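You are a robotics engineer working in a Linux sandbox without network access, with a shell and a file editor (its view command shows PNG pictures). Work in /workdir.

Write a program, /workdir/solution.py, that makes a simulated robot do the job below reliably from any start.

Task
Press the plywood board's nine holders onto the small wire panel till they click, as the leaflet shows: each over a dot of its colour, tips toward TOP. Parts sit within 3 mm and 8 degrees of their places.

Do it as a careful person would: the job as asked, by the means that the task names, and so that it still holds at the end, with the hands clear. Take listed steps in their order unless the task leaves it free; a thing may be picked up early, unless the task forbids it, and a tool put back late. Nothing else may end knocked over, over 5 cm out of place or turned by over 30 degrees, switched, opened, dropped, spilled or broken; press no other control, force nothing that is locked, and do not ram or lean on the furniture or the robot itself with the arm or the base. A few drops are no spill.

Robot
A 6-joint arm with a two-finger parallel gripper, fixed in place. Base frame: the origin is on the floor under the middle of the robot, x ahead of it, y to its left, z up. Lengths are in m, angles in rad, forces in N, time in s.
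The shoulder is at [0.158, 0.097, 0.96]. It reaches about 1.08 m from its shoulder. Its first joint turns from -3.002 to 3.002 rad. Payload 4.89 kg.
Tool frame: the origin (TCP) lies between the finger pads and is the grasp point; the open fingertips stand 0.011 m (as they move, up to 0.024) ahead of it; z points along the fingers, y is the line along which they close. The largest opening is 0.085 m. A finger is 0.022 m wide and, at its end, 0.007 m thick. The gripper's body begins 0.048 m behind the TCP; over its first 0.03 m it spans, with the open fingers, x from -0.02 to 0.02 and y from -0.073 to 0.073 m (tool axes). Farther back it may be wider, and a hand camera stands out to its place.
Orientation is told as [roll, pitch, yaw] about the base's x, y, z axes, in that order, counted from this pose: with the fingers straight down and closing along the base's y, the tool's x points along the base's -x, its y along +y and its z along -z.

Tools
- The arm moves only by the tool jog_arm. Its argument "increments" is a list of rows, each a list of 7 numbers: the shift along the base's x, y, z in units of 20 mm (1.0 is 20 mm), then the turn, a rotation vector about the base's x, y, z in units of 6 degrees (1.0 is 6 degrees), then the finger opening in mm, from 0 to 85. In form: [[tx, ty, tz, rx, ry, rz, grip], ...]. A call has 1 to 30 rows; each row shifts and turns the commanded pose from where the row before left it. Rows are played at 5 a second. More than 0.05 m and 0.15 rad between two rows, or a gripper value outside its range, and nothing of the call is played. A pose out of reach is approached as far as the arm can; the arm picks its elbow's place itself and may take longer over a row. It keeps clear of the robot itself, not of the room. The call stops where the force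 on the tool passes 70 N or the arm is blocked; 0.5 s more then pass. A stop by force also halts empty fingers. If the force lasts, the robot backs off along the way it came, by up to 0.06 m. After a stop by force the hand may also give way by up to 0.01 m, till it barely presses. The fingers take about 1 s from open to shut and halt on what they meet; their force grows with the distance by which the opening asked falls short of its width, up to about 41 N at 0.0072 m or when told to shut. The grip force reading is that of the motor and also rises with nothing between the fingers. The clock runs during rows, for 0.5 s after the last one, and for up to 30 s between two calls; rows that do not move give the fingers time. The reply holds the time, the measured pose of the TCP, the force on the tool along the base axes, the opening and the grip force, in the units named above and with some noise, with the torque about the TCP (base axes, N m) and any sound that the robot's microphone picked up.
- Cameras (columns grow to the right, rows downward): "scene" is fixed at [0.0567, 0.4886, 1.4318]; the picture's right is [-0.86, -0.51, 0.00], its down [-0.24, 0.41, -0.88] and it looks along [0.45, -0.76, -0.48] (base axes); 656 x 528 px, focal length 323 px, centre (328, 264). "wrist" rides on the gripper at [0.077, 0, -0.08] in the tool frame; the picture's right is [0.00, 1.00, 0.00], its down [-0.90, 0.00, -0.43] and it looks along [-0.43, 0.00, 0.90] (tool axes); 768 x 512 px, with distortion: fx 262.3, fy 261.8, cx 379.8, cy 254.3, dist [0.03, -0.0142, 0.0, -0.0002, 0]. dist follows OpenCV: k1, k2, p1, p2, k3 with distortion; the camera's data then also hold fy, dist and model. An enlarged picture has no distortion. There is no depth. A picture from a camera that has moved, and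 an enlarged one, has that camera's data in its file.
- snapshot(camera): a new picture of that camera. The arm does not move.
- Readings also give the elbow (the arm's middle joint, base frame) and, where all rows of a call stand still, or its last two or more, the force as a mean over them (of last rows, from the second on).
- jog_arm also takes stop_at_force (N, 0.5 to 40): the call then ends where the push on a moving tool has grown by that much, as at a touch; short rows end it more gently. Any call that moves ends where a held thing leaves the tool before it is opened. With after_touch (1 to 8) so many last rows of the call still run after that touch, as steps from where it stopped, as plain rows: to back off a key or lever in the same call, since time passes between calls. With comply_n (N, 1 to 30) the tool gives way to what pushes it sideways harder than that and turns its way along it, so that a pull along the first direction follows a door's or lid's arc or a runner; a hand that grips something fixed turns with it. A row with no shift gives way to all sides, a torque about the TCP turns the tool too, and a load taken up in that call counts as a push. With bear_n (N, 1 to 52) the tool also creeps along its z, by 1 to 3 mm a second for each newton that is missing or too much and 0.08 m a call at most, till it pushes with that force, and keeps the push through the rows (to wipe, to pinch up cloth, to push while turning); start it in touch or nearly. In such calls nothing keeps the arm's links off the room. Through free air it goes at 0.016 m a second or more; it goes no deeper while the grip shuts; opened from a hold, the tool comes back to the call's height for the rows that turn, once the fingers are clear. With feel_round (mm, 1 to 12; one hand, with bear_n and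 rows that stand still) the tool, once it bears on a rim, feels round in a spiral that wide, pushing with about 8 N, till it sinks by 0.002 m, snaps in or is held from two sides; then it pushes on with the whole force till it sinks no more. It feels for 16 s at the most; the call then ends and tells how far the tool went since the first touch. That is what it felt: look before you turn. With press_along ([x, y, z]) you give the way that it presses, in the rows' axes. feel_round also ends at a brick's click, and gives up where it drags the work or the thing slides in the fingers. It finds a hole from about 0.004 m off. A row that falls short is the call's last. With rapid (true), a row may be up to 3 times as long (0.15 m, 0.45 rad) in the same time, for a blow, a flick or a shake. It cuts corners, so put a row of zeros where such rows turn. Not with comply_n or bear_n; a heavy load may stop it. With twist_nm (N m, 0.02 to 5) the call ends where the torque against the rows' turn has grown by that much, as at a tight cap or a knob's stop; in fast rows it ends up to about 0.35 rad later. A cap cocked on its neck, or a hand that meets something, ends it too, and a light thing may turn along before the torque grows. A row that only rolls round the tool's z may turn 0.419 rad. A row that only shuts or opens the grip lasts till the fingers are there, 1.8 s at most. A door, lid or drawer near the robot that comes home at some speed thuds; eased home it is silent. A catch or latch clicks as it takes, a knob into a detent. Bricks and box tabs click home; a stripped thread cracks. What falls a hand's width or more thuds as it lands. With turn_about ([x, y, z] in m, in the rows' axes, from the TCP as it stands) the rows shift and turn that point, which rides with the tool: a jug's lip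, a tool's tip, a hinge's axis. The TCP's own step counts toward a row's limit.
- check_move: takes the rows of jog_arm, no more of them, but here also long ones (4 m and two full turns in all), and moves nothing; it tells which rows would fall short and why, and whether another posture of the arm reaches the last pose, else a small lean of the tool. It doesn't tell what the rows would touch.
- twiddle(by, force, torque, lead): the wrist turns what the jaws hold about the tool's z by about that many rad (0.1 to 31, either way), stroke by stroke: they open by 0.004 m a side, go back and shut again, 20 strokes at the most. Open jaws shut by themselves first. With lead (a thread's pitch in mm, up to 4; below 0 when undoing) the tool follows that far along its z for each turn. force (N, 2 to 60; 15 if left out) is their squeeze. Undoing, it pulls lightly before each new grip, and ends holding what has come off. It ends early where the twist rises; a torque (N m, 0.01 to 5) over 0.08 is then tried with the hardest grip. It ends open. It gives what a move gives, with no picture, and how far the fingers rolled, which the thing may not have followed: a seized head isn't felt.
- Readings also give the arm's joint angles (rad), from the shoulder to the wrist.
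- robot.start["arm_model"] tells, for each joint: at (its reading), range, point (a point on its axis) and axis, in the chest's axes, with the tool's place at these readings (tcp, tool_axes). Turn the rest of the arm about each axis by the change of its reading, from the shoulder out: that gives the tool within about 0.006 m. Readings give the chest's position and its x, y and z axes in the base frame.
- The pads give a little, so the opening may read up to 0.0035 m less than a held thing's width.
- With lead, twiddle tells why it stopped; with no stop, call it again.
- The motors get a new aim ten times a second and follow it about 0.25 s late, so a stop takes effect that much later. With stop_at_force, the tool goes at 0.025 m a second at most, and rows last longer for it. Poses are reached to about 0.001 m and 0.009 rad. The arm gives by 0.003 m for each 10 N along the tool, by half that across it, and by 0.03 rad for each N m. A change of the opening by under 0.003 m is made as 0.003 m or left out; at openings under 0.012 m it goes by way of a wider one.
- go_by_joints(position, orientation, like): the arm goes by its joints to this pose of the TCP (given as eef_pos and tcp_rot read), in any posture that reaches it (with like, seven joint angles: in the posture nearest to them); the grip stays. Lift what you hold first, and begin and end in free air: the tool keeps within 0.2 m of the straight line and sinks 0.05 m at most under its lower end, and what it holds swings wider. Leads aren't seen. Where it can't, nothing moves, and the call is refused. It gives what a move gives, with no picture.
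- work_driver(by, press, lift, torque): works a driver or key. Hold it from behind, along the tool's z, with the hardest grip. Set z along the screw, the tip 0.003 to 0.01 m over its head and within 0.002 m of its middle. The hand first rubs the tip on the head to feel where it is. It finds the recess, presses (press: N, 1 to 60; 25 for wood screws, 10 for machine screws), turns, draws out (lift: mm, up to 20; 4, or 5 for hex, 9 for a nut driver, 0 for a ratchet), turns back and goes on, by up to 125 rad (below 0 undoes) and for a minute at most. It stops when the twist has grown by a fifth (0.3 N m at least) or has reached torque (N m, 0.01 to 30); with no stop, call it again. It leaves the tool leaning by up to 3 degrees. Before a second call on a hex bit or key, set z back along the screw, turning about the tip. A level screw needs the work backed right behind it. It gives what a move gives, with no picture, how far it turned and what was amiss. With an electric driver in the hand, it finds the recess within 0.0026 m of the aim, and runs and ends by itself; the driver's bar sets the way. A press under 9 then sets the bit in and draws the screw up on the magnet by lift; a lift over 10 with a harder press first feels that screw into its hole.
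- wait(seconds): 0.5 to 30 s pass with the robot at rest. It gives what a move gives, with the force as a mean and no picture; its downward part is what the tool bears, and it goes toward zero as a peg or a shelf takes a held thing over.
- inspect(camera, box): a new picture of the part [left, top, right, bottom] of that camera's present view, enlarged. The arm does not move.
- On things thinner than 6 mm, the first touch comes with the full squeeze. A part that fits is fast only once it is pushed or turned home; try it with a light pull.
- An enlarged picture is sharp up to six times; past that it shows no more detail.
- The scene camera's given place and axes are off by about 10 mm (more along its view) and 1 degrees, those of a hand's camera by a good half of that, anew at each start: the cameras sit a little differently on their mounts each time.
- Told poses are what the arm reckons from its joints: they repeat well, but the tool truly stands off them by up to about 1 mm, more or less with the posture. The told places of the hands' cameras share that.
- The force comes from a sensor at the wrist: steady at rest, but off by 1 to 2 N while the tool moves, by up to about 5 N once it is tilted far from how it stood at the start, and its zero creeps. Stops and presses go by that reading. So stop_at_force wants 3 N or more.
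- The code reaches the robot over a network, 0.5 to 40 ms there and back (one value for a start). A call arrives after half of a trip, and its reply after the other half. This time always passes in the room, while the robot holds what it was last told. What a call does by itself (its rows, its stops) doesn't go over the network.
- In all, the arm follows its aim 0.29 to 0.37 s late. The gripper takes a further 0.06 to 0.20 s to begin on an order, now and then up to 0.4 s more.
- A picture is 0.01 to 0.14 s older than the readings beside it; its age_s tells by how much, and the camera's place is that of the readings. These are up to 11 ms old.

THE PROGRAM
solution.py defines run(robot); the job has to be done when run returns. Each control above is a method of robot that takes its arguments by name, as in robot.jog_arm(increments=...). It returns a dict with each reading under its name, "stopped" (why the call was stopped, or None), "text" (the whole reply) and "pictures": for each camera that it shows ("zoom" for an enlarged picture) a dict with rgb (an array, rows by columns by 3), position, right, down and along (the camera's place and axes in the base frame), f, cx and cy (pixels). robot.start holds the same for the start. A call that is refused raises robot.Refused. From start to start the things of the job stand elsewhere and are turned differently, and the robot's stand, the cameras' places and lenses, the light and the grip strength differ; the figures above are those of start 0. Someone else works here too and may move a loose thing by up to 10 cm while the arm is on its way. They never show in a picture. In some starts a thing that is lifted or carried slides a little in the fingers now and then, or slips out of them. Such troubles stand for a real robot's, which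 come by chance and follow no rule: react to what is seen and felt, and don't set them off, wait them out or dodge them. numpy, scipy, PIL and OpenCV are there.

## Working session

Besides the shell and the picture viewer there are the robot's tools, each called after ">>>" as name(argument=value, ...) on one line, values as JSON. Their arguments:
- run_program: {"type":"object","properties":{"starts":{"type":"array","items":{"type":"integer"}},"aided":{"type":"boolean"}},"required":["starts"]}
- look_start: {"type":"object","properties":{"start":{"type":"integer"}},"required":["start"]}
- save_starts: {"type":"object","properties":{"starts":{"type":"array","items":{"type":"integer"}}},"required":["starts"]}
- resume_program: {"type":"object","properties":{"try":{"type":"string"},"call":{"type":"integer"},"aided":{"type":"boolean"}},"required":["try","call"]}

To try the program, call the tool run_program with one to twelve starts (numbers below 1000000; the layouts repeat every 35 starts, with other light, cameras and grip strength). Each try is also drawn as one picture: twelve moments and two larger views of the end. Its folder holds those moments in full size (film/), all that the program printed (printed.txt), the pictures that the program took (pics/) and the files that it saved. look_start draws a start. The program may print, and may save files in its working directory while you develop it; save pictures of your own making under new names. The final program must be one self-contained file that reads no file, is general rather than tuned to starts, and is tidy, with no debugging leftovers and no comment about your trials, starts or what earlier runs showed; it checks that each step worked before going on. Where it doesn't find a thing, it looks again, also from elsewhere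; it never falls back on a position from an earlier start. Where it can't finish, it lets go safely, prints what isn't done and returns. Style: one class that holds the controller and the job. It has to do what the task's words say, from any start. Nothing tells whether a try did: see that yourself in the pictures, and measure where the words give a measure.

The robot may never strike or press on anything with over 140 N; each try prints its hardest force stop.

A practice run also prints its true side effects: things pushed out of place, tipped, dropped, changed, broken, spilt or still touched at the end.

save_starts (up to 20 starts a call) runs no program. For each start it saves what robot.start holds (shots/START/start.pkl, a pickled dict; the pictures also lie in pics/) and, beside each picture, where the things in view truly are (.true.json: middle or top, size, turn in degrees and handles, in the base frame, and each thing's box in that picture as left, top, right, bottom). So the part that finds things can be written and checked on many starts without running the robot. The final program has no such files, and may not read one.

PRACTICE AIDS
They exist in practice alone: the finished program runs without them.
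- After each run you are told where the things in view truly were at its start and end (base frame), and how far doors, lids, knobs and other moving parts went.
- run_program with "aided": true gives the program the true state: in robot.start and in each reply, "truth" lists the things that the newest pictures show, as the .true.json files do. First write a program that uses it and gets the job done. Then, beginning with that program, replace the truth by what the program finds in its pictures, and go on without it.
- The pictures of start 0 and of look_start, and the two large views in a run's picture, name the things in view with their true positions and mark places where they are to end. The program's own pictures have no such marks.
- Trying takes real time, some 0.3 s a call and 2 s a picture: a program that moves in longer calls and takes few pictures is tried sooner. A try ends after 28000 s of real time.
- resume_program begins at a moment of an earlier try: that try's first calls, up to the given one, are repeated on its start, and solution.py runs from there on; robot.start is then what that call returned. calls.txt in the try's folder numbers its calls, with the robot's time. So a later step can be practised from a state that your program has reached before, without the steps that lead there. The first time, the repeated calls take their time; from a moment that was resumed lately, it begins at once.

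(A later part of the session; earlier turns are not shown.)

```bash
cd /workdir; ls dev dev/src runs; wc -l dev/src/*.py
```

```text
dev:
base.py
brd.py
build.py
cal0.npy
cal0.py
cal1.npy
cal2.npy
cal3.npy
cal4.npy
cal5.npy
cal6.npy
cal7.npy
cal8.npy
cal9.npy
drops.pkl
ed.py
geo0.py
load.py
mont.py
sol.py
src
t_drops.py
t_find.py
t_fit.py
t_hand.py
t_ik.py
t_log.py
t_map.py
t_nogrip.py
t_out.py
t_plan.py
t_reg.py
t_stereo.py
t_survey.py
t_tint.py
t_ways.py
t_white.py
wires.py
x_collect.py
x_debug.py
x_drop.py
x_resume.py
x_slip.py
x_try1.py
x_watch.py

dev/src:
10_geometry.py
20_shapes.py
30_hand.py
40_pictures.py
50_seeing.py
60_grips.py
70_control.py
75_plan.py
80_actions.py
90_job.py

runs:
002_start1
003_start0
004_start0
005_start0
005_start1
005_start2
005_start3
005_start4
005_start5
005_start6
005_start7
005_start8
005_start9
006_start4
007_start0
007_start5
008_start0
008_start1
008_start2
008_start3
008_start6
008_start7
008_start8
008_start9
009_start3
010_start1
010_start3
011_start0
011_start1
011_start2
011_start3
011_start4
011_start5
012_start0
012_start2
012_start4
012_start5
012_start6
012_start7
013_start1
013_start3
013_start6
013_start7
013_start8
013_start9
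014_start10
014_start11
014_start12
014_start13
014_start14
014_start15
014_start16
014_start17
014_start18
014_start19
015_start14
015_start15
015_start16
015_start17
015_start37
015_start5
016_start14
016_start15
016_start16
016_start17
016_start37
016_start5
017_start5
018_start5
019_start11
019_start14
019_start3
019_start37
019_start5
019_start8
020_start0
020_start15
020_start16
020_start17
020_start6
020_start9
021_start6
022_start9
023_start0
   141 dev/src/10_geometry.py
   112 dev/src/20_shapes.py
   142 dev/src/30_hand.py
   112 dev/src/40_pictures.py
   434 dev/src/50_seeing.py
    73 dev/src/60_grips.py
   339 dev/src/70_control.py
   215 dev/src/75_plan.py
   248 dev/src/80_actions.py
   163 dev/src/90_job.py
  1979 total
```

```bash
cd /workdir; cat dev/src/10_geometry.py dev/src/20_shapes.py dev/src/30_hand.py
```

```text
"""Press the nine holders onto the wire panel, in the leaflet's order.

The hand camera finds the panel by its printed dots, which also calibrate the camera's mount.
Each holder is located by fitting its shape to several views.  A holder that lies on its side is
taken with a leaning hand and stood up on the board, then taken from above, pressed onto its wire
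crossing until it clicks, and checked with a look.  One that slips out of the fingers is found
again and, if it lies on the panel, threaded out from between the wires.

Poses are 4x4 matrices in the robot's base frame.  The board's frame has its origin on the plywood
under the panel's middle, y toward TOP and z up.  A holder's frame has its origin between the ends
of its legs, y toward its tips and z away from the legs.
"""
from collections import Counter
from functools import cache
from itertools import combinations, cycle, product
from types import SimpleNamespace as Record

import cv2
import numpy as np
from scipy import ndimage
from scipy.optimize import least_squares
from scipy.spatial import ConvexHull
from scipy.spatial.transform import Rotation

MM = 0.001
DEG = np.pi / 180
UP = np.array([0.0, 0.0, 1.0])

# The leaflet's steps: the holder's colour and its wire crossing, in cells from the panel's middle.
LEAFLET = [("black", -3, 1), ("orange", -1, 1), ("green", 1, 1), ("green", 3, 1),
           ("blue", -2, 0), ("blue", 2, 0), ("white", -3, -1), ("white", 0, -1), ("white", 3, -1)]
NAMES = {"black": "caliper sleeve", "orange": "pliers fork", "green": "long clip hook",
         "blue": "pen loop", "white": "short clip hook"}
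PITCH = 36.5 * MM
DOTS = np.array([[column * PITCH, row * PITCH, 0.0] for _, column, row in LEAFLET])
DOT_RADIUS = 13.5 * MM
BOARD_THICKNESS = 9 * MM
SEAT_HEIGHT = 2.2 * MM
SEARCH_AREA = np.array([[-0.43, -0.15], [0.43, 0.23]])
DESK_FRONT = -0.125
SAFE_FRONT = -0.02
HOVER = 35 * MM
TEST_LIFT = 16 * MM
FINGER_ROOM = 9 * MM
PRESS_LIMIT = 55.0


# ---------------------------------------------------------------- geometry

def unit(v):
    return v / (np.linalg.norm(v, axis=-1, keepdims=True) + 1e-12)


def dot(a, b):
    return (a * b).sum(-1)


def frame(position=(0.0, 0.0, 0.0), axes=np.eye(3)):
    """Pose(s) from position(s) and rotation matrices."""
    position, axes = np.asarray(position, float), np.asarray(axes, float)
    pose = np.zeros(np.broadcast_shapes(position.shape[:-1], axes.shape[:-2]) + (4, 4))
    pose[..., :3, :3], pose[..., :3, 3], pose[..., 3, 3] = axes, position, 1.0
    return pose


def turn(vector):
    """Rotation matrices of rotation vectors."""
    vector = np.asarray(vector, float)
    return Rotation.from_rotvec(vector.reshape(-1, 3)).as_matrix().reshape(vector.shape + (3,))


def spin(angle):
    """Pose(s) turned about z."""
    return frame(axes=turn(np.multiply.outer(angle, UP)))


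def inverse(pose):
    axes = np.swapaxes(pose[..., :3, :3], -1, -2)
    return frame(-(axes @ pose[..., :3, 3:])[..., 0], axes)


def apply(pose, points):
    """Points (n, 3) moved by each pose."""
    return points @ np.swapaxes(pose[..., :3, :3], -1, -2) + pose[..., None, :3, 3]


def shifted(pose, offset):
    return frame(offset) @ pose


def difference(a, b):
    """The shift and the rotation vector that take pose a to pose b."""
    return b[:3, 3] - a[:3, 3], Rotation.from_matrix(b[:3, :3] @ a[:3, :3].T).as_rotvec()


def grid(*axes):
    """All combinations of the given coordinates, one per row."""
    return np.stack(np.meshgrid(*axes, indexing="ij"), -1).reshape(-1, len(axes))


def box(x0, x1, y0, y1, z0, z1):
    """The lowest and the highest corner of a box that is given in mm."""
    return np.sort(np.array([[x0, y0, z0], [x1, y1, z1]]) * MM, axis=0)


def corners(bounds):
    return grid(*bounds.T)


def skin(bounds, step):
    """Points on the surface of a box, at most a step apart."""
    points = grid(*[np.linspace(a, b, int(np.ceil((b - a) / step)) + 1) for a, b in bounds.T])
    return points[((points == bounds[0]) | (points == bounds[1])).any(1)]


def board_boxes():
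    """The plywood with its rim and name plate; the panel's brackets; its frame; its wires."""
    wood = [box(-300, 300, -96, 104, -9, 0), box(-300, 300, -96, -90, 0, 4),
            box(-300, 300, 98, 104, 0, 4), box(-300, -294, -96, 104, 0, 4),
            box(294, 300, -96, 104, 0, 4), box(-290, -170, 92, 98, 0, 24)]
    brackets, border = [], []
    for a in (-1, 1):
        border += [box(-149, 149, 70 * a, 76 * a, 7, 13), box(143 * a, 149 * a, -76, 76, 7, 13)]
        brackets += [box(-12, 12, 76 * a, 82.5 * a, 0, 12), box(149 * a, 155.5 * a, -12, 12, 0, 12)]
        for b in (-1, 1):
            brackets += [box(149 * a, 155.5 * a, 60 * b, 82.5 * b, 0, 12), box(133 * a, 149 * a, 76 * b, 82.5 * b, 0, 12),
                         box(134 * a, 149 * a, 61 * b, 76 * b, 0, 7)]
    wires = [box(x - 1.5, x + 1.5, -73, 73, 7, 10) for x in np.arange(-3, 4) * PITCH / MM]
    wires += [box(-146, 146, y - 1.5, y + 1.5, 10, 13) for y in np.arange(-1, 2) * PITCH / MM]
    return wood, brackets, border, wires


def rod_axis(bounds):
    """Points along the axis of the round rod that fills a box, each with the rod's radius."""
    radius = (bounds[1] - bounds[0]).min() / 2
    first, last = bounds[0] + radius, bounds[1] - radius
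    return np.linspace([*first, radius], [*last, radius], int(np.linalg.norm(last - first) / (1.2 * MM)))


WOOD, BRACKETS, BORDER, WIRES = board_boxes()
RODS = np.vstack([rod_axis(bounds) for bounds in BORDER + WIRES])


# ---------------------------------------------------------------- the holders' shapes

def holder_pieces(colour):
    """The convex pieces of a holder, each as its corner points."""
    leg = np.vstack([corners(box(1.85, 9, 1.85, 9, 2, 10)), corners(box(2.85, 8, 2.85, 8, 0, 0))[::2]])
    pieces = [leg * [a, b, 1] for a in (-1, 1) for b in (-1, 1)]
    boxes = [box(-9, 9, -9, 9, 10, 15)]
    if colour == "black":
        boxes += [box(9.5 * a, 12 * a, -9, 9, 15, 22) for a in (-1, 1)] + [box(-12, 12, -9, 9, 22, 25)]
    elif colour == "orange":
        boxes += [box(-14, 14, -6, 6, 15, 18)]
        for a in (-1, 1):
            boxes += [box(8 * a, 14 * a, -6, -1, 18, 45), box(8 * a, 14 * a, -1, 9, 41, 45)]
    elif colour == "blue":
        for k in range(16):
            radius, y, angle = grid([6.55, 9.7], [-7, 7], np.array([k - 0.5, k + 0.5]) * np.pi / 8).T
            pieces.append(np.stack([radius * np.cos(angle), y, 23.5 + radius * np.sin(angle)], -1) * MM)
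    else:
        top = 57 if colour == "green" else 33
        boxes += [box(-4.5, 4.5, -6, -1, 15, top), box(-4.5, 4.5, -1, 9, top - 4, top)]
    return pieces + [corners(b) for b in boxes]


def face_planes(piece):
    """The planes of a convex piece's faces, repeated to make ten."""
    planes = ConvexHull(piece).equations
    distinct = np.unique(np.round(planes * [1, 1, 1, 100], 4) + 0.0, axis=0, return_index=True)[1]
    return np.resize(planes[distinct], (10, 4))


def inside(planes, points):
    """Which points lie in any of the convex pieces with these planes."""
    return np.any([(points @ faces[:, :3].T + faces[:, 3] < 1e-6).all(-1) for faces in planes], axis=0)


def blocked(planes, points, eye):
    """Which points are hidden from the eye by the convex pieces with these planes."""
    normals, offsets = planes[..., :3].reshape(-1, 3).T, planes[..., 3].ravel()
    size = (len(points), *planes.shape[:2])
    rate = ((eye - points) @ normals).reshape(size)
    reach = -(points @ normals + offsets + 0.04 * MM).reshape(size) / np.where(rate == 0, 1e-12, rate)
    enter, leave = np.where(rate < 0, reach, 0).max(2), np.where(rate >= 0, reach, 1).min(2)
    return (enter < leave).any(1)


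def creases(pieces, planes):
    """Points along the edges at which the surface bends sharply, and the edges' directions."""
    points, directions = [], []
    for piece, faces in zip(pieces, planes):
        touching = abs(piece @ faces[:, :3].T + faces[:, 3]) < 1e-7
        for a, b in combinations(range(len(piece)), 2):
            if len(np.unique(faces[touching[a] & touching[b]], axis=0)) > 1:
                count = max(1, round(np.linalg.norm(piece[b] - piece[a]) / (1.3 * MM)))
                points += list(piece[a] + np.outer((np.arange(count) + 0.5) / count, piece[b] - piece[a]))
                directions += [unit(piece[b] - piece[a])] * count
    points, directions = np.array(points), np.array(directions)
    across = unit(np.cross(directions, [0.3, 0.5, 0.8]))
    solid = np.mean([inside(planes, points + 0.1 * MM * (np.cos(a) * across + np.sin(a) * np.cross(directions, across)))
                     for a in np.arange(36) * 10 * DEG], axis=0)
    sharp = (abs(solid - 0.5) > 0.1) & (solid < 0.9)
    return points[sharp], directions[sharp]


def spread_out(points, count):
    """Some of the points, as far from each other as can be."""
    chosen, distance = [], np.linalg.norm(points - points.mean(0), axis=1)
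    for _ in range(count):
        chosen.append(points[distance.argmax()])
        distance = np.minimum(distance, np.linalg.norm(points - chosen[-1], axis=1))
    return np.array(chosen)


def side_rests(hull, weight_centre):
    """The poses in which a holder lies on each of its four sides, with its top end toward x."""
    normals, offsets = hull.equations[:, :3], hull.equations[:, 3]
    rests = []
    for side in turn(np.outer(np.arange(4) * np.pi / 2, UP))[:, 0]:
        face = np.argmin(-(normals @ weight_centre + offsets) / np.maximum(normals @ side, 1e-9))
        across = unit(np.cross(UP, normals[face]))
        rests.append(frame(-offsets[face] * UP, [np.cross(normals[face], across), across, -normals[face]]))
    return rests


@cache
def holder_shape(colour):
    """All that is needed to see a holder and to keep clear of it."""
    pieces = holder_pieces(colour)
    planes = np.array([face_planes(piece) for piece in pieces])
    edges, directions = creases(pieces, planes)
    vertices = np.vstack(pieces)
    ticks = [np.arange(-15, 15, 0.5), np.arange(-10, 10, 0.5), np.arange(-1, 58, 0.5)]
    cells = (grid(*ticks) + 0.25) * MM
    solid = np.concatenate([inside(planes, part) for part in np.array_split(cells, 8)]).reshape([len(t) for t in ticks])
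    roomy = np.pad(solid, 10)
    distances = np.where(roomy, 0.5 - ndimage.distance_transform_edt(roomy), ndimage.distance_transform_edt(~roomy) - 0.5)
    hull, weight_centre = ConvexHull(vertices), cells[solid.ravel()].mean(0)
    return Record(pieces=pieces, planes=planes, edges=edges, directions=directions,
                  probes=spread_out(edges, 48), corners=vertices[hull.vertices],
                  surface=cells[(solid & ~ndimage.binary_erosion(solid)).ravel()],
                  weight_centre=weight_centre, middle=UP * vertices[:, 2].max() / 2,
                  height=vertices[:, 2].max(), symmetric=colour in ("black", "blue"),
                  rests=[np.eye(4), *side_rests(hull, weight_centre)],
                  distances=np.float32(distances * 0.5 * MM), origin=cells[0] - 5.25 * MM)


def gap_to_rods(shape, poses, rods):
    """How far a holder stays from some of the panel's rods, at poses in the board's frame."""
    index = ((apply(inverse(poses), rods[:, :3]) - shape.origin) / (0.5 * MM)).astype(int)
    index = np.clip(index, 0, np.array(shape.distances.shape) - 1)
    return (shape.distances[index[..., 0], index[..., 1], index[..., 2]] - rods[:, 3]).min(-1, initial=3 * MM)

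# ---------------------------------------------------------------- the hand and the arm

PAD_HALF_WIDTH = 11 * MM
PAD_LENGTH = 37.5 * MM
WIDE_OPEN = 85 * MM
HAND_DOWN = np.diag([-1.0, 1.0, -1.0])


def tip_reach(opening):
    """How far the fingertips stand ahead of the TCP: they swing on links of 57.5 mm."""
    return np.sqrt((57.5 * MM) ** 2 - (opening / 2 - 5.5 * MM) ** 2) - 33 * MM


# A finger's boxes have y counted from its pad's face and z from its tip.
FINGER_BOXES = [box(-11, 11, 0, 7.5, -38, 0), box(-8, 8, 7, 14.5, -38, -10)]
LINK_BOXES = [box(-14, 14, 2, 34, -52, -36), box(-19.5, 19.5, 2, 14, -66, -38)]
BODY_BOXES = [box(-20, 20, -73, 73, -80, -48), box(-55, -30, -14, 14, -110, -62),
              box(58, 97, -18, 18, -108, -66), box(35, 60, -8, 8, -118, -90)]
FINGER_POINTS = np.vstack([skin(FINGER_BOXES[0], 2.8 * MM), skin(FINGER_BOXES[1], 4 * MM)])
TIP_POINTS = skin(box(-11, 11, 0, 7.5, 0, 0), 7.5 * MM)
LINK_POINTS = np.vstack([skin(b, 8 * MM) for b in LINK_BOXES])
BODY_POINTS = np.vstack(
    [skin(b, 14 * MM) for b in BODY_BOXES]
    + [[0.04 * np.cos(a), 0.04 * np.sin(a), -z]
       for a, z in grid(np.arange(16) * np.pi / 8, np.arange(0.08, 0.2, 0.015))])


def on_both_fingers(points, opening):
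    """Points of a finger, in the tool's frame, for both fingers at each opening."""
    opening = np.asarray(opening, float)
    right = points + np.stack([0 * opening, opening / 2, tip_reach(opening)], -1)[..., None, :]
    return np.concatenate([right, right * [1, -1, 1]], -2)


def arm_measures(start):
    """Link lengths and joint ranges of the six-joint arm, from the model that it tells."""
    model = start["arm_model"]
    point, across = np.array(model["point"]), np.array(model["axis"][1])

    def length(a, b):
        return np.linalg.norm(np.cross(point[b] - point[a], across))

    to_tcp = np.array(model["tcp"]) - point[5]
    return Record(shoulder=point[0] + start["chest position"], upper=length(1, 3), fore=length(3, 4),
                  side=dot(point[5] - point[0], across), wrist=abs(dot(to_tcp, model["axis"][5])),
                  hand=abs(dot(to_tcp, model["axis"][6])),
                  ranges=np.array(model["range"])[[0, 1, 3, 4, 5, 6]])


def posture(arm, pose, spare=0.1):
    """The elbow-up posture for each tool pose: is it in reach, its angles, points along the arm.

    The angles are the arm's heading, the wrist's pitch and sideways swing, and the hand's roll.
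    A pose counts as in reach if the joints have some range to spare.
    """
    x, z = pose[..., :3, 0], pose[..., :3, 2]
    centre = pose[..., :3, 3] - arm.hand * z - arm.shoulder
    spread = np.maximum(np.hypot(centre[..., 0], centre[..., 1]), arm.side)
    heading = np.arctan2(centre[..., 1], centre[..., 0]) - np.arcsin(arm.side / spread)
    ahead = np.stack([np.cos(heading), np.sin(heading), 0 * heading], -1)
    left = np.cross(UP, ahead)
    link = unit(np.cross(z, left))
    wrist = centre - arm.wrist * link
    out, high = dot(wrist, ahead), wrist[..., 2]
    bend = (out ** 2 + high ** 2 - arm.upper ** 2 - arm.fore ** 2) / (2 * arm.upper * arm.fore)
    bend = np.arccos(np.clip(bend, -1, 1))
    lift = np.arctan2(out, high) - np.arctan2(arm.fore * np.sin(bend), arm.upper + arm.fore * np.cos(bend))
    pitch = np.arctan2(-link[..., 2], dot(link, ahead))
    swing = np.arccos(np.clip(dot(z, left), -1, 1))
    roll = np.arctan2(-dot(x, np.cross(z, link)), -dot(x, link))
    joints = np.stack([heading, lift, bend, lift + bend - pitch, swing, roll], -1)
    reachable = (np.minimum(joints - arm.ranges[:, 0], arm.ranges[:, 1] - joints) > 0.03 + spare).all(-1)
    reachable &= (bend > 0.16 + spare) & (np.sin(swing) > 0.33 + spare) & (spread > 0.29 + spare / 5)
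    elbow = arm.upper * (ahead * np.sin(lift)[..., None] + UP * np.cos(lift)[..., None])
    fore_end = wrist - arm.side * left
    points = [centre + 0.04 * z, centre - 0.02 * z, wrist + 0.04 * link, wrist - 0.02 * link,
              wrist - 0.06 * left, fore_end - 0.02 * left]
    points += [fore_end + share * (elbow - fore_end) for share in np.arange(1, 9) / 8]
    return reachable, np.stack([heading, pitch, swing, roll], -1), np.stack(points, -2) + arm.shoulder


def glide(arm, start, goal, step, turn_step):
    """Poses on the straight way from start to goal, the hand turning as its joints allow."""
    first, last = posture(arm, np.stack([start, goal]))[1]
    way = goal[:3, 3] - start[:3, 3]
    for count in range(max(1, int(np.ceil(np.linalg.norm(way) / step))), 500):
        share = np.linspace(0, 1, count + 1)[:, None]
        heading, pitch, swing, roll = (first + share * (last - first)).T[..., None]
        ahead = np.concatenate([np.cos(heading), np.sin(heading), 0 * heading], -1)
        left = np.cross(UP, ahead)
        link = ahead * np.cos(pitch) - UP * np.sin(pitch)
        z = np.cross(left, link) * np.sin(swing) + left * np.cos(swing)
        x = -link * np.cos(roll) - np.cross(z, link) * np.sin(roll)
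        axes = np.stack([x, np.cross(z, x), z], -1)
        if (1 + 2 * np.cos(turn_step) <= (axes[1:] * axes[:-1]).sum((1, 2))).all():
            break
    return frame(start[:3, 3] + share * way, axes)[1:]


# ---------------------------------------------------------------- what is in the way

def height_field(points, area, cell):
    """The highest point in each cell of an area of the board's frame; at least the desk."""
    size = np.round((area[1] - area[0]) / cell).astype(int)
    heights = np.full(size, -BOARD_THICKNESS, np.float32)
    index = np.floor((points[:, :2] - area[0]) / cell).astype(int)
    inside = ((index >= 0) & (index < size)).all(1)
    np.maximum.at(heights, tuple(index[inside].T), points[inside, 2].astype(np.float32))
    return Record(heights=heights, origin=area[0], cell=cell)


def padded(field, radius, squash=1.0):
    """The heights at which the middle of a ball, flattened by a factor, rests on the field."""
    steps = np.arange(-int(radius / field.cell + 0.5), int(radius / field.cell + 0.5) + 1) * field.cell
    gap = np.maximum(np.hypot(*np.meshgrid(steps, steps)) - field.cell / 2, 0)
    ball = np.sqrt(np.maximum(radius ** 2 - gap ** 2, 0))
    heights = ndimage.grey_dilation(field.heights, footprint=gap < radius, structure=squash * ball)
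    return Record(heights=heights, origin=field.origin, cell=field.cell)


def headroom(field, points):
    """How far points of the board's frame stand above the field."""
    index = ((points[..., :2] - field.origin) / field.cell).astype(int)
    index = np.clip(index, 0, np.array(field.heights.shape) - 1)
    return points[..., 2] - field.heights[index[..., 0], index[..., 1]]


def relief(points):
    """Padded height fields for the fingers (three margins), their links, the hand and the arm."""
    near = height_field(points, NEAR_AREA, MM)
    whole = np.array([[-1.0, -0.5], [1.0, 0.7]])
    return Record(bare=near, fingers=[padded(near, r * MM, 0.6) for r in (0.9, 1.8, 3.2)],
                  links=padded(height_field(points, whole, 2.5 * MM), 5 * MM),
                  body=padded(height_field(points, whole, 5 * MM), 11 * MM),
                  arm=padded(height_field(points, whole, 12 * MM), 60 * MM))


BOARD_POINTS = np.vstack([grid(np.arange(a[0], b[0], 0.9 * MM), np.arange(a[1], b[1], 0.9 * MM), b[2:])
                          for a, b in WOOD + BRACKETS + BORDER + WIRES])
NEAR_AREA = np.array([[-0.5, -0.25], [0.5, 0.3]])
BARE_BOARD = height_field(BOARD_POINTS, NEAR_AREA, MM)
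```

```bash
cd /workdir; cat dev/src/60_grips.py dev/src/70_control.py
```

```text
# ---------------------------------------------------------------- ways to hold a holder

def thickness_map(shape, axis):
    """Cells of the holder's outline seen along an axis, and where its material begins and ends there."""
    points = np.vstack([shape.surface, skin(box(-7.75, 7.75, -7.75, 7.75, 0.25, 10), 0.5 * MM),
                        skin(box(-8.75, 8.75, -8.75, 8.75, 2.25, 10), 0.5 * MM)])
    keys, index = np.unique(np.floor(points / MM) * (np.arange(3) != axis), axis=0, return_inverse=True)
    low, high = np.full(len(keys), np.inf), np.full(len(keys), -np.inf)
    np.minimum.at(low, index.ravel(), points[:, axis] - 0.25 * MM)
    np.maximum.at(high, index.ravel(), points[:, axis] + 0.25 * MM)
    return (keys + 0.5) * MM * (np.arange(3) != axis), low, high


@cache
def grip_table(colour):
    """Every grip on two opposite faces: the tool's pose in the holder's frame, the width, a mark up to 1."""
    shape, poses, widths, marks = holder_shape(colour), [], [], []
    for axis, closing in enumerate(np.eye(3)):
        cells, low, high = thickness_map(shape, axis)
        for angle in np.arange(0, 360, 5) * DEG:
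            z = turn(closing * angle) @ np.roll(closing, 1)
            x = np.cross(closing, z)
            tips = grid(np.arange(-30, 31) * 2.5 * MM, (cells @ z).min() + np.r_[2:22, 22:60:1.5] * MM)
            tips = tips[(tips[:, 0] > (cells @ x).min() - 8 * MM) & (tips[:, 0] < (cells @ x).max() + 8 * MM)
                        & (tips[:, 1] < (cells @ z).max() + 2 * MM)]
            aside, ahead = cells @ x - tips[:, :1], cells @ z - tips[:, 1:]
            swept = (abs(aside) < PAD_HALF_WIDTH + 1.2 * MM) & (ahead < 1.2 * MM)
            swept |= (abs(aside) < 21 * MM) & (ahead < -34 * MM)
            begin, end = np.where(swept, low, 1).min(1, keepdims=True), np.where(swept, high, -1).max(1, keepdims=True)
            touch = ((abs(aside) < PAD_HALF_WIDTH - 0.5 * MM) & (ahead < -0.7 * MM) & (ahead > -30 * MM)
                     & (low < begin + 0.3 * MM) & (high > end - 0.3 * MM)).astype(float)
            area = np.maximum(touch.sum(1), 1)
            flat = np.stack([cells @ x, cells @ z], -1)
            mean = touch @ flat / area[:, None]
            moments = (touch @ (flat[:, :, None] * flat[:, None]).reshape(-1, 4) / area[:, None]).reshape(-1, 2, 2)
            narrow = np.sqrt(abs(np.linalg.eigvalsh(moments - mean[:, :, None] * mean[:, None])[:, 0]))
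            mark = np.sqrt(np.minimum(area / 150, 1)) * np.minimum(narrow / (2.4 * MM), 1)
            mark *= 1 - abs(mean[:, 0] - tips[:, 0]) / (25 * MM)
            width, good = (end - begin)[:, 0], mark > 0.06
            place = (tips[good, :1] * x + (tips[good, 1] - tip_reach(width[good]))[:, None] * z
                     + (begin + end)[good] / 2 * closing)
            for sign in (1, -1):
                poses.append(np.float32(frame(place, np.stack([sign * x, sign * closing, z], -1))))
                widths.append(width[good]), marks.append(mark[good])
    return Record(poses=np.concatenate(poses), widths=np.concatenate(widths), marks=np.concatenate(marks))


def hand_height(poses, opening):
    """How far the hand stays above the plane z = 0 at each pose, less the room that its parts want."""
    upward = poses[:, 2, :3] * [1, 0, 1] - abs(poses[:, 2, :3]) * [0, 1, 0]
    fingers = upward[:, 1] * opening / 2 + upward[:, 2] * tip_reach(opening)
    heights = [(upward @ np.vstack([corners(b) for b in boxes]).T).min(1) + offset - room * MM
               for boxes, offset, room in ((FINGER_BOXES, fingers, 2), (LINK_BOXES, fingers, 5), (BODY_BOXES, 0, 11))]
    return poses[:, 2, 3] + np.min(heights, axis=0)


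def lean(poses):
    """The angle between the tool's axis and straight down."""
    return np.arccos(np.clip(-poses[..., 2, 2], -1, 1))


def backed_off(poses, distance):
    return poses @ frame(-distance * UP)


def free_spots(terrain):
    """Places on the plywood beside the panel, in the board's frame, and how much room each has."""
    room = ndimage.distance_transform_edt(terrain.bare.heights < 5 * MM) * terrain.bare.cell
    spots = grid(np.r_[-0.27:-0.175:0.01, 0.18:0.275:0.01], np.r_[-0.066:0.075:0.01], [0.0])
    index = ((spots[:, :2] - terrain.bare.origin) / terrain.bare.cell).astype(int)
    return spots, room[index[:, 0], index[:, 1]]

# ---------------------------------------------------------------- the controller and the job

class Setback(Exception):
    """A step did not go as planned."""


class PanelFitter:
    """Moves the arm, keeps track of the things on the desk, and fits the holders."""

    def __init__(self, robot):
        self.robot = robot
        self.arm = arm_measures(robot.start)
        self.clicked = False
        self.pops = []
        self.zero = np.zeros(3)
        self.note(robot.start)
        self.opening = WIDE_OPEN
        self.lens = robot.start["pictures"]["wrist"]
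        self.mount = inverse(self.pose) @ self.camera_pose(self.lens)
        self.mount_error = np.eye(4)
        self.board = None
        self.relief = None
        self.clutter = np.zeros((0, 3))
        self.wood = None
        self.loose = []
        self.seated = {}
        self.held = None
        self.unsure = []
        self.looked = []
        self.swings = cycle(np.array([0, 25, -25, 12, -35, 35, -12]) * DEG)
        self.chance = np.random.default_rng(0)
        self.poor_spots = []
        self.poor_grips = []
        self.poor_ways = []
        self.vain_searches = 0

    # ------------------------------------------------------------ moving

    def note(self, reply):
        """Keep the readings of a reply."""
        self.reply = reply
        self.pose = frame(reply["eef_pos"], Rotation.from_euler("xyz", reply["tcp_rot"]).as_matrix() @ HAND_DOWN)
        self.gap = reply["finger_gap"]
        heard = reply.get("heard", "")
        self.clicked |= "snap" in heard or "click" in heard
        if "pop" in heard:
            self.pops.append(self.pose[:3, 3])

    def play(self, poses, opening=None, **options):
        """Send the tool through these poses, one row each; return why it stopped, if it did."""
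        self.opening = self.opening if opening is None else float(np.clip(opening, 0, WIDE_OPEN))
        rows = []
        for before, after in zip([self.pose, *poses], poses):
            shift, twist = difference(before, after)
            rows.append([*map(float, shift / (20 * MM)), *map(float, twist / (6 * DEG)), self.opening / MM])
        for first in range(0, len(rows), 30):
            self.note(self.robot.jog_arm(increments=rows[first:first + 30], **options))
            if self.held and (self.gap < 2.5 * MM or "left the tool" in (self.reply["stopped"] or "")):
                self.lose_holder()
            if self.reply["stopped"]:
                return self.reply["stopped"]
        return None

    def lose_holder(self):
        """Note where the held holder fell, and rise from there."""
        holder, self.held = self.held, None
        below = middle_of(holder.shape, self.pose @ holder.in_hand)
        self.unsure.append(np.r_[below[:2], self.board[2, 3] + 10 * MM])
        self.slide(HOVER * UP)
        if self.gap > 2.5 * MM:  # the fingers have caught it again
            self.held, holder.width = holder, self.gap
        raise Setback(f"the {NAMES[holder.colour]} slipped out of the fingers")

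    def slide(self, offset, step=10 * MM, opening=None, **options):
        """Shift the tool along a straight line."""
        count = max(1, int(np.ceil(np.linalg.norm(offset) / step)))
        return self.play(shifted(self.pose, np.outer(np.arange(1, count + 1) / count, offset)), opening, **options)

    def settle(self, goal):
        """Take out what is left of the error after a move in free air."""
        for _ in range(2):
            shift, twist = difference(self.pose, goal)
            if np.linalg.norm(shift) > 0.15 * MM or np.linalg.norm(twist) > 0.15 * DEG:
                self.play([*glide(self.arm, self.pose, goal, 5 * MM, 0.05), goal, goal])

    def feel_to(self, position, force=4.0):
        """Go straight toward a position until something is touched; return how far short the tool ended."""
        self.slide(position - self.pose[:3, 3], step=3 * MM, stop_at_force=force)
        return np.linalg.norm(position - self.pose[:3, 3])

    def set_fingers(self, opening):
        self.play([self.pose] * 3, opening)

    def clearance(self, poses, opening, terrain=None, spare=0.1):
        """For each pose: 0 if it is out of reach or hits something, else 1 to 3 by the fingers' room."""
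        terrain = terrain or self.relief
        reachable, _, arm_points = posture(self.arm, poses, spare)
        grade = np.where(reachable, 3, 0)
        if terrain is None:
            return grade
        to_board = inverse(self.board)
        local, opening = to_board @ poses, np.broadcast_to(opening, len(poses))
        checks = [(terrain.arm, lambda k: apply(to_board, arm_points[k])),
                  (terrain.links, lambda k: apply(local[k], on_both_fingers(LINK_POINTS, opening[k]))),
                  (terrain.body, lambda k: apply(local[k], BODY_POINTS))]
        for field, points in checks:
            left = np.flatnonzero(grade)
            grade[left[headroom(field, points(left)).min(1) < 0]] = 0
        left = np.flatnonzero(grade)
        fingers = apply(local[left], on_both_fingers(FINGER_POINTS, opening[left]))
        grade[left] = sum(headroom(field, fingers).min(1) > 0 for field in terrain.fingers)
        return grade

    def route(self, goal):
        """Rows of a free way to the goal, going higher or nearer the robot if need be; or None."""
        step, turn_step = (25 * MM, 0.11) if self.held else (42 * MM, 0.135)
        inward = -unit((self.pose[:3, 3] + goal[:3, 3] - 2 * self.arm.shoulder) * [1, 1, 0])
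        level = max(self.pose[2, 3], goal[2, 3])
        ways = [[goal]]
        detours = [(0, 0), (0, 15), (0, 30), (0, 45), (0, 70), (60, 50), (60, 120), (150, 100), (200, 250)]
        for back, rise in np.array(detours) * MM:
            ways.append([shifted(end, inward * back + UP * (level + rise - end[2, 3]))
                         for end in (self.pose, goal)] + [goal])
        for stops in ways:
            legs = list(zip([self.pose, *stops], stops))
            dense = np.concatenate([glide(self.arm, a, b, 8 * MM, 0.06) for a, b in legs])
            away = np.minimum(*(np.linalg.norm(dense[:, :3, 3] - end[:3, 3], axis=1) for end in (self.pose, goal)))
            lowered = shifted(dense, -UP * np.minimum(away / 2, 12 * MM)[:, None])
            free = self.clearance(lowered, max(self.opening, self.gap), spare=-0.03) > 0
            if self.held and self.relief:
                carried = apply(inverse(self.board) @ lowered @ self.held.in_hand, self.held.shape.corners)
                free &= headroom(self.relief.links, carried).min(1) > 0
            free |= (abs(dense - self.pose)[:, :2].max((1, 2)) < 3 * MM) & (dense[:, 2, 3] > self.pose[2, 3] - MM)
            if free.all() and posture(self.arm, dense, 0.0)[0].all():
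                rows = [row for a, b in legs for row in (*glide(self.arm, a, b, step, turn_step), b)]
                return rows[:-1]
        return None

    def travel(self, goal):
        """Go to a pose in free air."""
        rows = self.route(goal)
        if rows is None:
            raise Setback("no free way")
        stopped = self.play(rows)
        shift, twist = difference(self.pose, goal)
        if stopped or np.linalg.norm(shift) > 4 * MM or np.linalg.norm(twist) > 2 * DEG:
            raise Setback(f"the arm fell short: {stopped}")

    # ------------------------------------------------------------ looking

    @staticmethod
    def camera_pose(picture):
        axes = np.array([picture["right"], picture["down"], picture["along"]]).T
        return frame(picture["position"], Rotation.from_matrix(axes).as_matrix())

    def picture(self, target=None, zoom=1.0):
        """A view from the hand camera, enlarged around the target."""
        size = np.array(self.lens["rgb"].shape[1::-1])
        middle = size / 2
        if target is not None:
            camera = Record(pose=self.pose @ self.mount @ self.mount_error, focal=self.lens["f"],
                            centre=np.array([self.lens["cx"], self.lens["cy"]]))
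            middle = np.clip(project(camera, target)[0], size / zoom / 2, size - size / zoom / 2)
        area = [int(round(v)) for v in (*(middle - size / zoom / 2), *(middle + size / zoom / 2))]
        shot = self.robot.inspect(camera="wrist", box=area)["pictures"]["zoom"]
        told = self.camera_pose(shot)
        return Record(rgb=np.asarray(shot["rgb"])[..., :3], told=told, pose=told @ self.mount_error,
                      focal=shot["f"], centre=np.array([shot["cx"], shot["cy"]]) - 0.5,
                      tool=self.pose, gap=self.gap)

    def go_to_view(self, target, offset, raised=10 * DEG, rolls=np.arange(-180, 180, 15) * DEG):
        """Bring the camera to target + offset, or as near to that as it can go.

        The target appears `raised` above the picture's middle, where no finger hides it.
        """
        inward = -unit((target - self.arm.shoulder) * [1, 1, 0])
        distance, poses, costs = np.linalg.norm(offset), [], []
        for back, more in grid(np.arange(0, 0.9, 0.1), [0.0, 0.15, 0.3]):
            away = unit(offset / distance + back * inward + more * UP)
            right = unit(np.cross(self.board[:3, 0] * -1.0, away))
            right = np.cross(away, right)
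            axes = np.stack([right, np.cross(-away, right), -away], -1)
            cameras = frame(target + away * distance * (1 + more), axes) @ spin(rolls)
            poses.append(cameras @ frame(axes=turn([-raised, 0, 0])) @ inverse(self.mount @ self.mount_error))
            costs.append(np.full(len(rolls), 8 * back + 10 * more))
        poses, costs = np.concatenate(poses), np.concatenate(costs)
        costs += 0.5 * np.linalg.norm(posture(self.arm, poses)[1] - posture(self.arm, self.pose)[1], axis=1)
        costs[self.clearance(shifted(poses, -15 * MM * UP), self.opening) * posture(self.arm, poses)[0] == 0] = np.inf
        for k in np.argsort(costs)[:8]:
            if np.isfinite(costs[k]) and self.route(poses[k]) is not None:
                return self.travel(poses[k])
        raise Setback("no place to look from")

    def on_board(self, x, y, z=0.0):
        return apply(self.board, np.array([[x, y, z]]))[0]

    def look_from(self, target, offset, zoom, **options):
        """A view of the target from an offset along the board's axes."""
        self.go_to_view(target, self.board[:3, :3] @ offset, **options)
        return self.picture(target, zoom)

    # ------------------------------------------------------------ getting to know the desk

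    def find_board(self):
        """Pan the raised hand until its camera sees the panel."""
        outward = self.pose[:3, 3] - self.arm.shoulder
        heading = np.arctan2(outward[1], outward[0])
        self.travel(shifted(self.pose, UP * max(0.0, 0.33 - outward[2])))
        for radius, pan in ((r, p) for r in (0.5, 0.62) for p in (0, -35, 35, -70, 70, -105, 105)):
            try:
                self.travel(frame(self.arm.shoulder) @ spin(heading + pan * DEG)
                            @ frame([radius, 0.0, 0.35], turn([0, -10 * DEG, 0]) @ HAND_DOWN))
            except Setback:
                continue
            self.board = find_panel(self.picture())
            if self.board is not None:
                return
        raise Setback("the wire panel is nowhere to be seen")

    def calibrate_camera(self):
        """Look at the dots from several sides to learn the camera's true mount and the board's pose."""
        sightings = []
        for offset, roll in (((0, -0.06, 0.24), 0), ((-0.14, -0.06, 0.21), -60), ((0, -0.16, 0.2), 0),
                             ((0.12, -0.08, 0.22), 60), ((0.1, -0.04, 0.23), 0), ((-0.1, -0.1, 0.22), 0)):
            try:
                view = self.look_from(self.on_board(0, 0), offset, 2, rolls=(roll + np.arange(-30, 31, 15)) * DEG)
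            except Setback:
                continue
            board = find_panel(view)
            if board is not None:
                sightings.append((view, *dot_centres(view, board)))
        if sum(len(places) >= 5 for _, places, _ in sightings) < 3:
            raise Setback("the panel's dots can't be made out")
        self.mount_error, self.board, _ = calibrate(sightings, self.board)
        for view, _, _ in sightings:
            view.pose = view.told @ self.mount_error
        sightings = [(view, *dot_centres(view, self.board)) for view, _, _ in sightings]
        self.mount_error, self.board, _ = calibrate(sightings, self.board)
        self.wood = wood_tint([view for view, _, _ in sightings], self.board)

    def side_by_side(self, x):
        """Three views of the desk from high up, for depth."""
        views = [self.look_from(self.on_board(x, 0.12), [0, -0.3, 0.42], 1, rolls=np.array([0, -10, 10]) * DEG)]
        for _ in range(2):
            self.slide(self.pose[:3, 1] * 35 * MM, step=35 * MM)
            views.append(self.picture())
        return views

    def learn_desk(self):
        """Find the board, calibrate the camera, and map what stands around the board."""
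        self.find_board()
        triples = [self.side_by_side(x) for x in (0.28, -0.2)]
        self.relief = relief(np.vstack([BOARD_POINTS, *(tall_things(views, self.board) for views in triples)]))
        self.calibrate_camera()
        for view in sum(triples, []):
            view.pose = view.told @ self.mount_error
        self.clutter = np.vstack([tall_things(views, self.board) for views in triples])
        self.relief = self.terrain()
        views = self.survey()
        self.clutter = np.vstack([self.clutter, low_things(views, self.board, self.loose)])
        self.relief = self.terrain()

    # ------------------------------------------------------------ keeping track of the holders

    def neighbours(self, *without):
        """All known holders but these."""
        return [other for other in [*self.loose, *self.seated.values()] if all(other is not h for h in without)]

    def terrain(self, *without):
        """The relief of the board, the things around it and the holders."""
        to_board = inverse(self.board)
        holders = [apply(to_board @ other.pose, other.shape.surface) for other in self.neighbours(*without)]
        return relief(np.vstack([BOARD_POINTS, self.clutter, *holders]))

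    def sorted_view(self, target, zoom):
        view = self.picture(target, zoom)
        sort_pixels(view, self.board, self.wood)
        return view

    def views_from(self, stations, zoom, **options):
        """Views from those of the (target, offset) stations that the camera can get to."""
        views = []
        for target, offset in stations:
            try:
                self.go_to_view(target, self.board[:3, :3] @ offset, **options)
                views.append(self.sorted_view(target, zoom))
            except Setback:
                continue
        return views

    def missing(self, colour):
        return sum(step[0] == colour for step in LEAFLET) - sum(h.colour == colour for h in self.neighbours())

    def take_stock(self, found, sure=np.inf):
        """Add holders to the loose ones: as many as the leaflet has, and more only with sure support."""
        for holder in sorted(found, key=lambda h: -h.score):
            if self.missing(holder.colour) > 0 or holder.support > sure:
                self.loose.append(holder)
        self.relief = self.terrain()

    def survey(self):
        """Look over the whole board for the loose holders; look closer at doubtful ones if some are missing.

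        After each search in vain the next one is wider and made from other places.
        """
        wider = 1 + 0.08 * self.vain_searches
        stations = wider * np.array([(x, 0.09) for x in (-0.3, -0.1, 0.1, 0.28)]
                                    + [(x, -0.14) for x in (0.33, 0.1, -0.1, -0.33)])
        views = self.views_from([(self.on_board(0.85 * x, 0.02), [0.15 * x, y - 0.02, 0.26]) for x, y in stations],
                                1.5, raised=20 * DEG, rolls=np.r_[-10:11:10, 170:191:10] * DEG)
        found, doubtful = find_holders(views, self.board, wider * SEARCH_AREA, list(self.seated.values()))
        self.loose = []
        self.take_stock(found)
        places = [middle_of(h.shape, h.pose) for h in doubtful]
        outside = np.maximum(abs(apply(inverse(self.board), np.reshape(places, (-1, 3)))[:, :2]) - [0.32, 0.13], 0)
        for k in np.argsort([10 * gap.max() - h.score for gap, h in zip(outside, doubtful)])[:12]:
            if self.missing(doubtful[k].colour) > 0 and outside[k].max() < 0.08 + 0.02 * self.vain_searches:
                self.look_closely(places[k])
        return views

    def look_closely(self, place):
        """Renew what is known of the loose holders around a place."""
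        self.looked.append(place)
        offsets = np.array([(0.1, -0.07, 0.15), (-0.11, -0.04, 0.15), (0, 0.03, 0.19)]) @ turn(next(self.swings) * UP)
        views = self.views_from([(place, offset) for offset in offsets], 2.6, raised=14 * DEG)
        centre = apply(inverse(self.board), place[None])[0, :2]

        def near(holder):
            return np.linalg.norm(middle_of(holder.shape, holder.pose) - place) < 50 * MM

        self.loose = [holder for holder in self.loose if not near(holder)]
        found = find_holders(views, self.board, centre + [[-0.075], [0.075]], self.neighbours(), thorough=True)[0]
        for holder in list(self.loose):
            if any(distance_to(holder, middle_of(new.shape, new.pose)) < 6 * MM and new.colour == holder.colour
                   for new in found):
                self.loose = [other for other in self.loose if other is not holder]
        self.take_stock(found, sure=0.7)
```

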